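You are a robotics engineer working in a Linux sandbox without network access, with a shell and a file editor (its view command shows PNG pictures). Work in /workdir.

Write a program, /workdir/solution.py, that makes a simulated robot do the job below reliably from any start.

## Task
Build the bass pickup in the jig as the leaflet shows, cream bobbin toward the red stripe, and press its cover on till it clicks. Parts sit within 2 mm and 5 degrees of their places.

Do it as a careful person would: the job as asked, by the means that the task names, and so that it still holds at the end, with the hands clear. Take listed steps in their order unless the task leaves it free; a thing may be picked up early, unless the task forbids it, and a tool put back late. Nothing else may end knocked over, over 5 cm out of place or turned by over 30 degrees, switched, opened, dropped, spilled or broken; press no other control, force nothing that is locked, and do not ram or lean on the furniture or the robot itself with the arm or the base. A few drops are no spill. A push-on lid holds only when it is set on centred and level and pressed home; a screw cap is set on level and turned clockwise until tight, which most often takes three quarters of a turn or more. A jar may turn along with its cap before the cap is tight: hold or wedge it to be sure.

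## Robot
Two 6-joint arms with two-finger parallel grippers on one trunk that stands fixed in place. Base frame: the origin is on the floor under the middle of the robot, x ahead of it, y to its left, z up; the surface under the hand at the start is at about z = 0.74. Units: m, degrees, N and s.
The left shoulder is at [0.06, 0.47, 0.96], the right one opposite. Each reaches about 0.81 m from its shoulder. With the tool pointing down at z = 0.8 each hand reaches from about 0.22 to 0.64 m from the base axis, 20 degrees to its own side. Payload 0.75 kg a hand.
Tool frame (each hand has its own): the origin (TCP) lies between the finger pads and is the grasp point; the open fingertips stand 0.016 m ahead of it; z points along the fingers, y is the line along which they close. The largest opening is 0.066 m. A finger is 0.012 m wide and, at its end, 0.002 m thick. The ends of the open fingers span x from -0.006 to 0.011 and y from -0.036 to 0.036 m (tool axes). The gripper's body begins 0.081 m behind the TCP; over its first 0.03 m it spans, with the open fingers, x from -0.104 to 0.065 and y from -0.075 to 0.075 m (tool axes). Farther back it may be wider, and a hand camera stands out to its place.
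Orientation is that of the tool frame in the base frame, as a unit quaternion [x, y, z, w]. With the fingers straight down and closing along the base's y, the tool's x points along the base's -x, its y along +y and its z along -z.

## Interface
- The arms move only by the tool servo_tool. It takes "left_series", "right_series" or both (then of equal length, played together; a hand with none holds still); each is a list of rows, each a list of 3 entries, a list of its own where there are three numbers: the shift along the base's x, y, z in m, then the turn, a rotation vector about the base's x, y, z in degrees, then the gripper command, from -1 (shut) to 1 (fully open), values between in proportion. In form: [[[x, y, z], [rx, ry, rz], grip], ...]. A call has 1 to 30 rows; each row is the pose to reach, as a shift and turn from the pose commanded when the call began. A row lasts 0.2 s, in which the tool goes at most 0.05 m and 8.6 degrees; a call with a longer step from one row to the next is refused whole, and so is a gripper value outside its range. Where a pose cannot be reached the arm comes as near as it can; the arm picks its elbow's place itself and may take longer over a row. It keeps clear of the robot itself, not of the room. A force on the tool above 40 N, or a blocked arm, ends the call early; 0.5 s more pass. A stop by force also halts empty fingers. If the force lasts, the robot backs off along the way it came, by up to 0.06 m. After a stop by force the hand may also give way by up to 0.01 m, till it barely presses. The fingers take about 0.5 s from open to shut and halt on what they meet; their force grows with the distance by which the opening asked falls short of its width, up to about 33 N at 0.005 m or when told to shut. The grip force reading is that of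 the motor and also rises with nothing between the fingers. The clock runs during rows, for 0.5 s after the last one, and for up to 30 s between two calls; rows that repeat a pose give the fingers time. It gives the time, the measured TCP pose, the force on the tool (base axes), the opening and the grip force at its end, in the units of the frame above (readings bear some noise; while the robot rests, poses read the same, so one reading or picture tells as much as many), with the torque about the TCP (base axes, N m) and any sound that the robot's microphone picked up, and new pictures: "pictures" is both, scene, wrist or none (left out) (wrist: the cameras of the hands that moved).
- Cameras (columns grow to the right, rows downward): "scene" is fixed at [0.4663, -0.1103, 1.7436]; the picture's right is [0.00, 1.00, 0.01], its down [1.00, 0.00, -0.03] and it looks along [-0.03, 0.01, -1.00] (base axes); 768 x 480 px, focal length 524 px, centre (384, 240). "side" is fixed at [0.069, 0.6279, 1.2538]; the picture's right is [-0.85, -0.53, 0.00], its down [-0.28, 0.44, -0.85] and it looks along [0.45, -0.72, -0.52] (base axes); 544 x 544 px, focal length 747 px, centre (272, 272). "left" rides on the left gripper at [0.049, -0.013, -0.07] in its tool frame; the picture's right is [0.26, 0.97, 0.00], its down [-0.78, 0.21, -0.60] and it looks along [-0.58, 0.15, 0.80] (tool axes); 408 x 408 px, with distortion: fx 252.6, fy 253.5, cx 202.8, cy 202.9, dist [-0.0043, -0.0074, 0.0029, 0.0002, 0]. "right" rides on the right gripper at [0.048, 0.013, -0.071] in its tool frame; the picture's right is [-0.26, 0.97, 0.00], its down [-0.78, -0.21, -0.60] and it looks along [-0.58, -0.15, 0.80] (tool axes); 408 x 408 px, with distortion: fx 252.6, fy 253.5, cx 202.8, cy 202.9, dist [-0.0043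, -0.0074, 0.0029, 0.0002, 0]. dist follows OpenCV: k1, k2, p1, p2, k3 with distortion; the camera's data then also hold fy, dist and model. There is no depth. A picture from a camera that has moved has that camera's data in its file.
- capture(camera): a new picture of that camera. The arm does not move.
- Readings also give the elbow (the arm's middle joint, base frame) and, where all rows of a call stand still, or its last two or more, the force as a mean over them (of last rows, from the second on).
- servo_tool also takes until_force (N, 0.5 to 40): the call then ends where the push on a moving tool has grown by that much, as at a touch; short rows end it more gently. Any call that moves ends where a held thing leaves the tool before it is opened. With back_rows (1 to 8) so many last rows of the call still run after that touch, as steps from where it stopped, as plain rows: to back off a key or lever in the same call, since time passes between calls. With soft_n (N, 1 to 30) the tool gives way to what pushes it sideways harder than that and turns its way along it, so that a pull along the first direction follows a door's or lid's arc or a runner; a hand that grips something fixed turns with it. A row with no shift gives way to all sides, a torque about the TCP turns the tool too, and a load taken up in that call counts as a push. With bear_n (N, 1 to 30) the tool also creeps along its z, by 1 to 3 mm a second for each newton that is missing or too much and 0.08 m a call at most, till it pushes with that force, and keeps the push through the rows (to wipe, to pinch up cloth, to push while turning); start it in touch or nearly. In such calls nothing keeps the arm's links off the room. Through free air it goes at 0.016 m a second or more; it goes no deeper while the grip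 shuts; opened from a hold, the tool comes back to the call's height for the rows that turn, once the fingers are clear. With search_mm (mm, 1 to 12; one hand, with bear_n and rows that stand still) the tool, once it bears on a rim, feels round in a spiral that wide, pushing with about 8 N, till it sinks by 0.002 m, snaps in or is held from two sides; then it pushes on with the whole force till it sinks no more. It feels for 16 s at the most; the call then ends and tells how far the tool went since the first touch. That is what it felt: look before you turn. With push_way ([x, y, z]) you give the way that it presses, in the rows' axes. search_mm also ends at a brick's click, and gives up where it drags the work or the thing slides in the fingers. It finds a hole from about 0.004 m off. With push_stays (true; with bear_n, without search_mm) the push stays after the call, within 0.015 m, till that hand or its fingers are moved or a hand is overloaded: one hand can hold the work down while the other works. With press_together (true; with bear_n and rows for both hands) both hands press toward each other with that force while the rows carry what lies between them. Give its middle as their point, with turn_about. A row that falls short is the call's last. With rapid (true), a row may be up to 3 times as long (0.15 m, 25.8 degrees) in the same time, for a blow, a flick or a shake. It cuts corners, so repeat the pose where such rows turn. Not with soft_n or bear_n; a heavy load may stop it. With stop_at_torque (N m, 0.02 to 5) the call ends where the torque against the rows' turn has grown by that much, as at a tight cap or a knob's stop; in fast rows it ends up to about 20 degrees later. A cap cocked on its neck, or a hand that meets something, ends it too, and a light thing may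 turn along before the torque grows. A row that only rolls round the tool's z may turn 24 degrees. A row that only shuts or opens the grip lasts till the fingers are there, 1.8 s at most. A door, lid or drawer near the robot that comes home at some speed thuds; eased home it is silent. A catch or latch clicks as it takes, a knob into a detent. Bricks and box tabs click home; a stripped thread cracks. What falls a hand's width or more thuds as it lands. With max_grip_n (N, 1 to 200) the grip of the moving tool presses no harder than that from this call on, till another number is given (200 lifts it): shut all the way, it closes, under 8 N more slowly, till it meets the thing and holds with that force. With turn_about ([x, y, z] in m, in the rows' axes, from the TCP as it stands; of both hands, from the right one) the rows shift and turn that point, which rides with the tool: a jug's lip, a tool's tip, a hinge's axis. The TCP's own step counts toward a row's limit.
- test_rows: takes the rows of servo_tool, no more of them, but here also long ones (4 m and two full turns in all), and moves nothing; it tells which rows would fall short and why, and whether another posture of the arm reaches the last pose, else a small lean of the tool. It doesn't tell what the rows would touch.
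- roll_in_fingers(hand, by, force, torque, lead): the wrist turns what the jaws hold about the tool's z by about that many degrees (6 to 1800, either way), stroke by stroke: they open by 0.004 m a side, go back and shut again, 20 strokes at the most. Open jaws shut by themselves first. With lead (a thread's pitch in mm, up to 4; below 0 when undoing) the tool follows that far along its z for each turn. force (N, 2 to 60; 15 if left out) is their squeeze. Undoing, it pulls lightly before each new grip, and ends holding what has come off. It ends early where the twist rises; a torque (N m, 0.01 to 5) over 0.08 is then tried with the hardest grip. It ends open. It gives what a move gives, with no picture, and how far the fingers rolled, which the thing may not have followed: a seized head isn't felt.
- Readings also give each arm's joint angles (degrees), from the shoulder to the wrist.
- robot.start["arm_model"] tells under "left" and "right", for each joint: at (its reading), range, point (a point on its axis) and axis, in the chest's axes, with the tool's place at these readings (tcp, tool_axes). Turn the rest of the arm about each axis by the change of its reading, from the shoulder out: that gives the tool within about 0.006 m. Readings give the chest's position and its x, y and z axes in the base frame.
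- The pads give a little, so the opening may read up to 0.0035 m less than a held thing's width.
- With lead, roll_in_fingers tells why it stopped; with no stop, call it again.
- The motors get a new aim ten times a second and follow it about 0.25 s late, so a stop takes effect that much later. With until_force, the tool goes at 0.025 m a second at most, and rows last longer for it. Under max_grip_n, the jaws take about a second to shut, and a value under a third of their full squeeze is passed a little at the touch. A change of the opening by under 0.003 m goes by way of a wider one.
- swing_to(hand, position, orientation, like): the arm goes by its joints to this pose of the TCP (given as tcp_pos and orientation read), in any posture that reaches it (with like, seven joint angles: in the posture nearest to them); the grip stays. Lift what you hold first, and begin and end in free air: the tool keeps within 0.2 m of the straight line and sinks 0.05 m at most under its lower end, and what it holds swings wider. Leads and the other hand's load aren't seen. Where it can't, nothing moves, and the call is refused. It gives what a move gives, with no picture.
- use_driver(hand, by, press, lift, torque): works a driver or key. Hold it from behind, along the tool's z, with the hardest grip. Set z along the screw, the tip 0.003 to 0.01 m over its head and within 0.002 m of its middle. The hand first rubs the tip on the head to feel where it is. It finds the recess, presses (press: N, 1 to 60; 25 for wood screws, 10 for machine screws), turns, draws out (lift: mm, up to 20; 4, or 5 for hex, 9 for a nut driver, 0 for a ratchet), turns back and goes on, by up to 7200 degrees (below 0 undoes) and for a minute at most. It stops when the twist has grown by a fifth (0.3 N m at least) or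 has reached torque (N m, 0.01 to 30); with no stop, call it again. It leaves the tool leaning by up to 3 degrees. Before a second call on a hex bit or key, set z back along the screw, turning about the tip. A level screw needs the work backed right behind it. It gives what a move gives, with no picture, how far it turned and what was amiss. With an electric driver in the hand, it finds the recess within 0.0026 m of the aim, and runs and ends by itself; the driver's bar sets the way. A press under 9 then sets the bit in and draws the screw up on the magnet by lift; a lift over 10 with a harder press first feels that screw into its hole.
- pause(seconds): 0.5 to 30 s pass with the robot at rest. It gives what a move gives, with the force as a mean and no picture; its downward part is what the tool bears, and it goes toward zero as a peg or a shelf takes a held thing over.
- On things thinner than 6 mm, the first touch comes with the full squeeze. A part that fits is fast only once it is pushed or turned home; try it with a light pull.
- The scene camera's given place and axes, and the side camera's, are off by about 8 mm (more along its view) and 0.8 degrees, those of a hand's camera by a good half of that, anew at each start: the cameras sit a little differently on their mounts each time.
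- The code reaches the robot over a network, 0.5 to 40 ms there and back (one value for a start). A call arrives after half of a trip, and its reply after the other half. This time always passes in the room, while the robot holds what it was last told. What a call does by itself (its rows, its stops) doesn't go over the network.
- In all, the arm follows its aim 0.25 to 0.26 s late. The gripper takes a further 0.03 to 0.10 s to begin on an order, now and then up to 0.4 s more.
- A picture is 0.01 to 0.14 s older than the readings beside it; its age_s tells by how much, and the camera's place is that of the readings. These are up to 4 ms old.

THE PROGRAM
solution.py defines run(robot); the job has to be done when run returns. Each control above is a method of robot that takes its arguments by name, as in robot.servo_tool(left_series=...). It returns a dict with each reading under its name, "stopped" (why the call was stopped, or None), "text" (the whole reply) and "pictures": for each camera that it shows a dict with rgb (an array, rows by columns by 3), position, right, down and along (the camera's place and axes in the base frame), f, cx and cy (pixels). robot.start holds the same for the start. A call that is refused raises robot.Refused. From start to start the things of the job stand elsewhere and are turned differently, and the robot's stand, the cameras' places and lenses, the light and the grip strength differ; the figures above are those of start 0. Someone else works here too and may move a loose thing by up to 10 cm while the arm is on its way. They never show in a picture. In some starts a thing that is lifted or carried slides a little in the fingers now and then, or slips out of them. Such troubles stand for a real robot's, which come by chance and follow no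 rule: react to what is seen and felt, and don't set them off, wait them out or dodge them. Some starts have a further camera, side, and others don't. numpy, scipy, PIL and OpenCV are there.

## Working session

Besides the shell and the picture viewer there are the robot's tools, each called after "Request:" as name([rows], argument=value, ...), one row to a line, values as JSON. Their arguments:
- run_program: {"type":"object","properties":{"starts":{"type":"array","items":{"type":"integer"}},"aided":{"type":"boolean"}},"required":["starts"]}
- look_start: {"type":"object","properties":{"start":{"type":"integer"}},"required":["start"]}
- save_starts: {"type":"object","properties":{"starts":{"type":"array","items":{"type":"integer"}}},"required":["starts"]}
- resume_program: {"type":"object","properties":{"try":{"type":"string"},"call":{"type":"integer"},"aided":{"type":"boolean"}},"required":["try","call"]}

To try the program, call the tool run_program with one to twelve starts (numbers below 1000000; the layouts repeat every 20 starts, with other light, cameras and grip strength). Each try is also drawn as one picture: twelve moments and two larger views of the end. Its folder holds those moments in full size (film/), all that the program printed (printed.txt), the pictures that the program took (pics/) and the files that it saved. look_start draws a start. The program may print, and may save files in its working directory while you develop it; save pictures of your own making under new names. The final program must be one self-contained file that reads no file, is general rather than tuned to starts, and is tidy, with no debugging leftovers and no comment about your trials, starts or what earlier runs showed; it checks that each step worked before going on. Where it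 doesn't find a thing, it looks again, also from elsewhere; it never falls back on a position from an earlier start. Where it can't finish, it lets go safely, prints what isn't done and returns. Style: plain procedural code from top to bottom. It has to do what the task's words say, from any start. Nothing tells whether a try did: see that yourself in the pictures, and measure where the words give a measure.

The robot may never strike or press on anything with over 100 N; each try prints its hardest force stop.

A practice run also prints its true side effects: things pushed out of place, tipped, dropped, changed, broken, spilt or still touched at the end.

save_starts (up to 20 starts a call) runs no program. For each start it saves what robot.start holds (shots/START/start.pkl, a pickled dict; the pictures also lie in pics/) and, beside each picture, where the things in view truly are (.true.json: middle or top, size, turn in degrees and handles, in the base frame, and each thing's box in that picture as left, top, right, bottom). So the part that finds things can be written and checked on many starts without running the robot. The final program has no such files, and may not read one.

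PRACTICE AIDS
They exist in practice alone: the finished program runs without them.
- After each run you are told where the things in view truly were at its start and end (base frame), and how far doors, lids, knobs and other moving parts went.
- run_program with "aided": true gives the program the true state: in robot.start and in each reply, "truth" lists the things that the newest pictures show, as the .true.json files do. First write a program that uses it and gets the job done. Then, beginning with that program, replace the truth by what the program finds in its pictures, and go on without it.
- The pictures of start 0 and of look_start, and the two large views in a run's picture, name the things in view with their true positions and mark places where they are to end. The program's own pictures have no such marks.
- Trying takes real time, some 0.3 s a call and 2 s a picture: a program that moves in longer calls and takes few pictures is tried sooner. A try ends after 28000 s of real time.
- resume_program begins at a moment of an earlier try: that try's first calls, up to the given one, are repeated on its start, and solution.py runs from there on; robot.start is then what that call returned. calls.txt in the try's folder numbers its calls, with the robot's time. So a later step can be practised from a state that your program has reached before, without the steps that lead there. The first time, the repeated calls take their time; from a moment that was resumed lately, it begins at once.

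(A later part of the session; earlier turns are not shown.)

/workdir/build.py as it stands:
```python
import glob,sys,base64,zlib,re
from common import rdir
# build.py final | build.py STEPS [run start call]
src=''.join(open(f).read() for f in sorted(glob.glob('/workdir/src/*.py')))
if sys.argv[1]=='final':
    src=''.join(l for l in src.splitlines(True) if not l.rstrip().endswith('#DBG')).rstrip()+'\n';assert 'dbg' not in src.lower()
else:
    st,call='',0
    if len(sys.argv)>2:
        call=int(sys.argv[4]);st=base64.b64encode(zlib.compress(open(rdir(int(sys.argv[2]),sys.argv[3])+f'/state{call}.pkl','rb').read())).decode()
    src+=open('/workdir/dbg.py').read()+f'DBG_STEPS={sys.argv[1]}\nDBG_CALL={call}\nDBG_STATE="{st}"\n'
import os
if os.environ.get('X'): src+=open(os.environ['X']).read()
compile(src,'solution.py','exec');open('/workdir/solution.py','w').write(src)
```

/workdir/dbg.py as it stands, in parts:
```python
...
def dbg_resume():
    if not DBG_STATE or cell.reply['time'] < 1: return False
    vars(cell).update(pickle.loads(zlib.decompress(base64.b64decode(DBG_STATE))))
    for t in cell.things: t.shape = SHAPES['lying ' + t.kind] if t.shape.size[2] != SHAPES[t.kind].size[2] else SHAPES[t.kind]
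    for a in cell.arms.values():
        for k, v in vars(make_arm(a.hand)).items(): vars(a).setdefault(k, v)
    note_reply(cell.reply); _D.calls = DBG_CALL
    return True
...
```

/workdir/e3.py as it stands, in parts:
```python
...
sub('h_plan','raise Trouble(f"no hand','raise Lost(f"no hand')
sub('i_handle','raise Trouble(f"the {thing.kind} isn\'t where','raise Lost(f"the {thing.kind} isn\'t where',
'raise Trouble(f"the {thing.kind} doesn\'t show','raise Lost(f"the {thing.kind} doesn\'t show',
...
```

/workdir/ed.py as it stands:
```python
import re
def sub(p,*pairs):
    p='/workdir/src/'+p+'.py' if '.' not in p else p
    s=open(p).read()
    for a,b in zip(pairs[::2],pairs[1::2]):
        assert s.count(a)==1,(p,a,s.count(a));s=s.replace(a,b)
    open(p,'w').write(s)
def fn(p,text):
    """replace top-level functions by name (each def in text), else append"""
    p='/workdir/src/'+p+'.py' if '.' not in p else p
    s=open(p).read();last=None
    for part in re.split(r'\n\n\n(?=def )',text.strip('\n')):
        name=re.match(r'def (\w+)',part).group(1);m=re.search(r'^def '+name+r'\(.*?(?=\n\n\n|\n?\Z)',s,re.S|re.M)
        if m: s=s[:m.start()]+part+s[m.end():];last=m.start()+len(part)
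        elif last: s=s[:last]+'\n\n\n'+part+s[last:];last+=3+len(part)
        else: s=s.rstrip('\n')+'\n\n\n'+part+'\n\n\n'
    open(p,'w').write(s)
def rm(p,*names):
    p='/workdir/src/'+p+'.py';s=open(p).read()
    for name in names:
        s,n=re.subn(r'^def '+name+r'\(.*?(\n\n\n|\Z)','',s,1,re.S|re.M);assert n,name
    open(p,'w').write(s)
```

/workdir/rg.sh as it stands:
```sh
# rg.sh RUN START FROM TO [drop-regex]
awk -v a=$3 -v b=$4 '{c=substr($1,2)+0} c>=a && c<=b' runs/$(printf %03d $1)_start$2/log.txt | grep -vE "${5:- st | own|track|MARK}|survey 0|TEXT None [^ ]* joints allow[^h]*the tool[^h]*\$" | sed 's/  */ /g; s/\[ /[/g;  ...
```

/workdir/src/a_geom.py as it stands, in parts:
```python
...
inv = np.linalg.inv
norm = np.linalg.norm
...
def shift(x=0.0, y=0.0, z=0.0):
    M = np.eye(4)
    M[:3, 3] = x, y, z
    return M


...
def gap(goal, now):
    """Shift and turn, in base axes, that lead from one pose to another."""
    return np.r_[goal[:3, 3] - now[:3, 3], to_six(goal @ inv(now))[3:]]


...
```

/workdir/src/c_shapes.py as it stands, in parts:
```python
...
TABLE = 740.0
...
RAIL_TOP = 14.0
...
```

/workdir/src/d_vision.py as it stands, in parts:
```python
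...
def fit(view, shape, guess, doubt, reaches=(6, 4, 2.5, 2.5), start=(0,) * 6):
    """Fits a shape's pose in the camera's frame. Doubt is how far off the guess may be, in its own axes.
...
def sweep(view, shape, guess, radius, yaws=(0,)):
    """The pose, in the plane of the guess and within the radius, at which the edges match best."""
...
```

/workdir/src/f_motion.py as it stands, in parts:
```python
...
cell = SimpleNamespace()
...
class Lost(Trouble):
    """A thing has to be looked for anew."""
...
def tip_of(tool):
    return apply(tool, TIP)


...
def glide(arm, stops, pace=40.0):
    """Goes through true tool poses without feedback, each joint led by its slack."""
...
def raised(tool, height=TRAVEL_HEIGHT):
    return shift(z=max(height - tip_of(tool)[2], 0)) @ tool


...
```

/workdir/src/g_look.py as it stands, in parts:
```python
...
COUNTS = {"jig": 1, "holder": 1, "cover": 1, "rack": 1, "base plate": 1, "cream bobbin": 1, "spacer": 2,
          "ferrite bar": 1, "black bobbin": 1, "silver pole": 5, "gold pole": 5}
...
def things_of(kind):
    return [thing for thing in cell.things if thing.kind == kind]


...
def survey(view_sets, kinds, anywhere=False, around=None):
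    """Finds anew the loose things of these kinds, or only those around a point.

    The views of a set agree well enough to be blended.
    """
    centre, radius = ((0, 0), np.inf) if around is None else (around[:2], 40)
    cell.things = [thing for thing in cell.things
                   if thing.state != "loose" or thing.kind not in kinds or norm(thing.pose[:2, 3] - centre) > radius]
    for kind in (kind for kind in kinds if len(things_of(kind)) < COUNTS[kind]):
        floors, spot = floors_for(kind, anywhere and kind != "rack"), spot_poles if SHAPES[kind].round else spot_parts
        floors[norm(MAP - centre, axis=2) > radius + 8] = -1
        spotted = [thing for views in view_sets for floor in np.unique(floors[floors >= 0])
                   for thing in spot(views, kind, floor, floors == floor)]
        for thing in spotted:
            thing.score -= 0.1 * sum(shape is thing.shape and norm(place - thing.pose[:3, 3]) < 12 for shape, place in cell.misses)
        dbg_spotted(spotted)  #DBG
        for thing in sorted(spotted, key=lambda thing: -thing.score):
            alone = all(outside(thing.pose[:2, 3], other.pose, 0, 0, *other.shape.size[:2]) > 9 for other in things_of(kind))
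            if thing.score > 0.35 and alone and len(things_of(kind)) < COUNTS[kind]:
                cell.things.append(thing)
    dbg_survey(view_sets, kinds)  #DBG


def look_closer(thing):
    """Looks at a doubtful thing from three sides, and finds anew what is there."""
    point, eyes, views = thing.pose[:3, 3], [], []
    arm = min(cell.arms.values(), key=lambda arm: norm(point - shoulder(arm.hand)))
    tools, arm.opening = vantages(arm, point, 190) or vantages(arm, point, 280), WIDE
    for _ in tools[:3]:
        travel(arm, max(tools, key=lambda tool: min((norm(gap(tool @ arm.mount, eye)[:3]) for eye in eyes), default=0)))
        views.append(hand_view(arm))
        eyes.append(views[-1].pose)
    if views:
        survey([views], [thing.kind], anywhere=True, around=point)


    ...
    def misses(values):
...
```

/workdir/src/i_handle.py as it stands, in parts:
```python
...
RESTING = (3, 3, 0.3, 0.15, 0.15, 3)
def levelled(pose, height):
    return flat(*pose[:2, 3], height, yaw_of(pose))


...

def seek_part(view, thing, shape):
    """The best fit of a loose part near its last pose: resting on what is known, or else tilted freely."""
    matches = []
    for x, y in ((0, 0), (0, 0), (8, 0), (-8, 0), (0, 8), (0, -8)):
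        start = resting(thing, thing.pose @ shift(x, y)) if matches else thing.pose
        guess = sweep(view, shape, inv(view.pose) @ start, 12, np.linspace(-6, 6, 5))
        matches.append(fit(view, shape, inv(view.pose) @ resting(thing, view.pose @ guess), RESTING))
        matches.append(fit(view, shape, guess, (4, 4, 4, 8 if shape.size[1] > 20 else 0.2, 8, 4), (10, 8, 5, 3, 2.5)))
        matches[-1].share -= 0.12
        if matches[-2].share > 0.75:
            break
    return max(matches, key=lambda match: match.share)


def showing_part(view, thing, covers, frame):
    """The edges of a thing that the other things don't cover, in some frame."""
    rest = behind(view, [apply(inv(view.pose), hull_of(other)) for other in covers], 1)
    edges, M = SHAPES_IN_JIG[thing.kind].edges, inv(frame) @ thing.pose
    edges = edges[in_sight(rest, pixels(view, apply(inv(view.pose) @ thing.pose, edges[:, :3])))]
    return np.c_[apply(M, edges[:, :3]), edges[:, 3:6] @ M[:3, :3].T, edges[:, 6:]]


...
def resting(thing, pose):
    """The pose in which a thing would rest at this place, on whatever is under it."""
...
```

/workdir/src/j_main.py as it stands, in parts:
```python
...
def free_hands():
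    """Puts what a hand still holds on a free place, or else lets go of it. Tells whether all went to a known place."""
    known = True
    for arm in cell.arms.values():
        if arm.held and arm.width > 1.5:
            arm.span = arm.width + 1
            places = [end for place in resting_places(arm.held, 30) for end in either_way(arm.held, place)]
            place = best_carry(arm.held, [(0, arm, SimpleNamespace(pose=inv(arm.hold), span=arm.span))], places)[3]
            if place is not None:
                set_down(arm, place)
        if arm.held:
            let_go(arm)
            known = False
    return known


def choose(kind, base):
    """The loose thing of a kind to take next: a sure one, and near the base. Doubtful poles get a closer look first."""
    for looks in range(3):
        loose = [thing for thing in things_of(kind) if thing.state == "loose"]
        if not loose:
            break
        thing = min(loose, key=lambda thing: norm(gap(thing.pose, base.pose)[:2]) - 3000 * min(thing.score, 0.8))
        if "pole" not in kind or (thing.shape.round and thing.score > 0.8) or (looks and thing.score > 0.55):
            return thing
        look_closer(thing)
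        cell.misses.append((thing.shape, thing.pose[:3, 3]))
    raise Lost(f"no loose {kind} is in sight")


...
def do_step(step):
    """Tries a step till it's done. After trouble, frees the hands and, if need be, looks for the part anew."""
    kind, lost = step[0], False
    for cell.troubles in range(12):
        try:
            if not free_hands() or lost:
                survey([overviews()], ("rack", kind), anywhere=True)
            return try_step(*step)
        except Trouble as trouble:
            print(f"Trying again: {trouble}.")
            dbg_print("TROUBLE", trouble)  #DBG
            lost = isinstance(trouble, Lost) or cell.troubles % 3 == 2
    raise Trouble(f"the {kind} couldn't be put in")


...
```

```bash
cd /workdir && cat > e4.py <<'EOF'
from ed import *
fn('j_main','''
def choose(kind, base):
    """The loose thing of a kind to take next: a sure one, and near the base. A doubtful one gets a closer look first."""
    while True:
        loose = [thing for thing in things_of(kind) if thing.state == "loose"]
        if not loose:
            raise Lost(f"no loose {kind} is in sight")
        thing = min(loose, key=lambda thing: norm(gap(thing.pose, base.pose)[:2]) if thing.sure else 2000 - thing.score)
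        if thing.sure:
            return thing
        look_closer(thing)
''')
sub('j_main','''            known = False
''','''            known = False
        elif tip_of(arm.tool)[2] < TABLE + 60:
            glide(arm, [raised(arm.tool, TABLE + 65)], 8)
''')
sub('g_look','''            if thing.score > 0.35 and alone and len(things_of(kind)) < COUNTS[kind]:
''','''            if thing.score > (0.5 if close else 0.35) and alone and len(things_of(kind)) < COUNTS[kind]:
                thing.sure = close or "pole" not in kind or (thing.shape.round and thing.score > 0.8)
''','''    centre, radius = ((0, 0), np.inf) if around is None else (around[:2], 40)
''','''    close = around is not None
    centre, radius = (around[:2], 40) if close else ((0, 0), np.inf)
''','''    if views:
        survey([views], [thing.kind], anywhere=True, around=point)
''','''    survey([views] if views else [], [thing.kind], anywhere=True, around=point)
    if not any(other.shape is thing.shape and norm(other.pose[:3, 3] - point) < 12 for other in cell.things):
        cell.misses.append((thing.shape, point))
''')
sub('dbg.py','''    for a in cell.arms.values():
        for k''','''    vars(cell).setdefault('front', 265)
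    for t in cell.things: vars(t).setdefault('sure', 'pole' not in t.kind or (t.shape.round and t.score > 0.8))
    for a in cell.arms.values():
        for k''')
EOF
python e4.py && python build.py 17 24 3 87
```

```text
(no output)
```

Request:
resume_program(try="024_start3", call=87, aided=true)

```text
start 3: the program ran to its end; ended at 1247 s after 992 calls; force stops 0; side effects: none; picture: runs/029_start3/film.png
truly, at the start (base frame, m): pickup base plate middle [0.395, -0.305, 0.762], turned -81.0 degrees; ferrite bar middle [0.456, -0.295, 0.757], turned -81.0 degrees; spacer strip middle [0.491, -0.29, 0.757], turned -81.0 degrees; spacer strip middle [0.522, -0.285, 0.757], turned -81.0 degrees; cream bobbin middle [0.471, 0.057, 0.746], turned -16.0 degrees; gold pole piece middle [0.568, 0.022, 0.752], turned -80.0 degrees; gold pole piece middle [0.29, -0.12, 0.752], turned -165.0 degrees; gold pole piece middle [0.446, 0.183, 0.752], turned 165.0 degrees; gold pole piece middle [0.305, -0.04, 0.752], turned -30.0 degrees; gold pole piece middle [0.439, 0.105, 0.752], turned -60.0 degrees; black bobbin middle [0.549, 0.211, 0.746], turned 44.0 degrees; silver pole piece middle [0.564, 0.116, 0.752], turned -106.0 degrees; silver pole piece middle [0.296, 0.152, 0.752], turned -92.0 degrees; silver pole piece middle [0.45, 0.21, 0.752], turned 36.0 degrees; silver pole piece middle [0.282, 0.049, 0.752], turned -101.0 degrees; silver pole piece middle [0.369, -0.041, 0.752], turned 35.0 degrees
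truly, at the end (base frame, m): pickup base plate middle [0.478, -0.089, 0.766], turned 90.0 degrees; ferrite bar middle [0.478, -0.09, 0.763], turned 90.0 degrees; spacer strip middle [0.496, -0.09, 0.763], turned 90.0 degrees; spacer strip middle [0.459, -0.09, 0.763], turned 90.0 degrees; cream bobbin middle [0.466, -0.089, 0.773], turned -90.0 degrees; gold pole piece middle [0.466, -0.123, 0.772], turned -50.0 degrees; gold pole piece middle [0.466, -0.089, 0.772], turned 30.0 degrees; gold pole piece middle [0.466, -0.055, 0.772], turned -75.0 degrees; gold pole piece middle [0.466, -0.106, 0.772], turned 89.0 degrees; gold pole piece middle [0.466, -0.072, 0.772], turned 45.0 degrees; black bobbin middle [0.488, -0.09, 0.773], turned -90.0 degrees; silver pole piece middle [0.488, -0.106, 0.772], turned -77.0 degrees; silver pole piece middle [0.488, -0.056, 0.772], turned -108.0 degrees; silver pole piece middle [0.488, -0.072, 0.772], turned 67.0 degrees; silver pole piece middle [0.488, -0.089, 0.772], turned -93.0 degrees; silver pole piece middle [0.488, -0.123, 0.772], turned 157.0 degrees
Trying again: the right arm stopped in row 15 (right hand): the held thing left the tool.
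Trying again: something is in the way of the spacer.
Trying again: the left arm fell short.
The pickup is built, and its cover has clicked on.
```

```bash
cd /workdir; python st.py 029 2000
```

```text
029_start3 | 87 baR !slip | 148 baR -0.2 | 185 feR -0.1 | 225 spR !blocked | 286 spR -0.1 | 333 spR -0.9 | 380 blL !the left arm fell short | 437 blR -0.3 | 483 crL -0.1 | 522 siR -0.1 | 569 siL -1.4 | 612 siR -1.6 | 646 siL -3.4 | 687 siR -3.7 | 751 goL -1.4 | 785 goR -2.5 | 839 goR -1.9 | 868 goL 7.5 -1.6 | 961 goL -0.1 | 1010 coR -0.7 (0.7,2.1) *snap press | 1079
```

```bash
cd /workdir && ./rg.sh 29 3 87 150 | head -12; ./rg.sh 29 3 225 250 own | sed -n '1,5p;14,20p'; W=330 ./rg.sh 29 3 380 437 | head -12; grep -E ' slide' runs/029_start3/log.txt | sed 's/.*slide \[//; s/\]//' | awk '{printf "%s ", $3}'
```

```text
87 plan base plate 2.5 right [3. 0 16. 0 0 0.] [478. -86. 758. 0 0. -90.] True
91 #1 locate base plate 132/142 [-0.41 0.12 0.25 -0.01 -0.03 0.01]
101 gripped 48.0 20.9 [0.35 -0.91 3.71 -0.35 -0.03 -0.1]
104 #2 fresh base plate 120/127 [0.08 0.02 0.07 -0.15 -0.05 0.02]
105 TEXT stopped in row 15 (right hand): the held thing left the tool; the commanded pose is now the measured one ['stopped in row
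105 TROUBLE the right arm stopped in row 15 (right hand): the held thing left the tool
148 survey rack-0(428,-297,9):0.62 base0(449,-215,22):0.86
148 plan base plate 5.3 right [7. 0 16. 0 0 180.] [478. -86. 758. 0 0. -90.] True
225 MARK spacer
225 plan spacer 1.8 right [4. 0 16. 0 3. 0.] [496. -86. 760. 0 0 -89.] True
229 #31 locate spacer 91/96 [-1.89 -0.94 -14. 0 0 -0.04]
231 st [-2.32 -1.64 -2.89 -0.05 0.38 0.24] z12.7 lead [-1.15 -1.25] Fz 0.0
232 st [-1.24 -1.35 -1.61 0.01 0.23 -0.1] z11.4 lead [-1.15 0.59] Fz 0.0
242 st [-2.35 -1.29 -4.13 -0.04 0.64 -0.07] z5.1 lead [1.32 -0.08] Fz 18.8
243 st [-2.35 -1.29 -4.13 -0.04 0.64 -0.07] z5.1 lead [1.33 -0.08] Fz 18.8
244 st [-2.35 -1.29 -4.13 -0.04 0.64 -0.07] z5.1 lead [1.33 -0.08] Fz 17.0
245 st [-2.4 -1.26 -4.25 0.04 0.62 -0.12] z5.3 lead [1.33 -0.08] Fz 15.4
246 st [-2.39 -1.17 -4.24 0.05 0.63 0.07] z5.3 lead [1.34 -0.06] Fz 15.4
247 st [-2.39 -1.17 -4.24 0.06 0.63 0.15] z5.3 lead [1.34 -0.06] Fz 16.4
247 TROUBLE something is in the way of the spacer
380 plan black bobbin 8.7 left [12. 2. 21. -10. 34. -3.] [489. -86. 767. 0 0. 90.] True
384 #60 locate black bobbin 158/164 [-0.02 0.09 0.1 0 0.06 -0.05]
415 gripped 21.6 20.8 [0.25 1.26 1.94 0.08 -0.27 -0.22]
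418 #61 fresh black bobbin 127/148 [-0.25 -1.32 -0.87 -6.46 -0.16 0.05]
421 slide [0.06 -0.02 -0.37 -0.02 0.07 0.32]
421 #62 hold black bobbin 124/146 [0.06 -0.02 -0.37 -0.02 0.07 0.32]
422 TEXT None ['left hand out of reach, approached as far as the arm can: row 1 (row 1: joint 2 at its end (1 is at the shoulder); short by 0.011 m and 1.0 degrees)']
422 TROUBLE the left arm fell short
437 plan black bobbin 0.9 right [7. 0 25. 0 12. 0.] [490. -86. 767. 0 0 -90.] True
0.5 -0.07 0.38 0.48 2.4 0.34 1.91 0.25 -0.37 -0.29 0.03 -0.83 0.1 -0.4 0.16 -0.38 0.16 -0.25 -0.12 -0.43 0.11 0.96 0.8 -0.47 -0.31 0.4 0.29 -0.05 -0.2 0.21 -0. 0.08 -0.19 -0.19 0.14 -0.08 
```

```bash
cd /workdir && cat > e5.py <<'EOF'
from ed import *
fn('i_handle','''
def seek_part(view, thing, shape):
    """The best fit of a loose part near its last pose: resting on what is known, else on the rack or tilted freely."""
    matches = []

    def consider(pose, handicap, *options):
        matches.append(fit(view, shape, inv(view.pose) @ pose, *options))
        matches[-1].share -= handicap

    def swept(pose):
        return view.pose @ sweep(view, shape, inv(view.pose) @ pose, 12, np.linspace(-6, 6, 5))

    consider(swept(levelled(thing.pose, TABLE + RAIL_TOP)), 0.02, RESTING)
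    for i, (x, y) in enumerate(((0, 0), (0, 0), (8, 0), (-8, 0), (0, 8), (0, -8))):
        pose = swept(resting(thing, thing.pose @ shift(x, y)) if i else thing.pose)
        consider(pose, 0.12, (4, 4, 4, 8 if shape.size[1] > 20 else 0.2, 8, 4), (10, 8, 5, 3, 2.5))
        consider(resting(thing, pose), 0, RESTING)
        if matches[-1].share > 0.75:
            break
    return max(matches if thing.kind in ("spacer", "ferrite bar", "base plate") else matches[1:], key=lambda match: match.share)
''')
sub('j_main','("rack", kind), anywhere','("rack", kind) if cell.troubles > 3 else (kind,), anywhere')
EOF
python e5.py && python build.py 17
```

```text
(no output)
```

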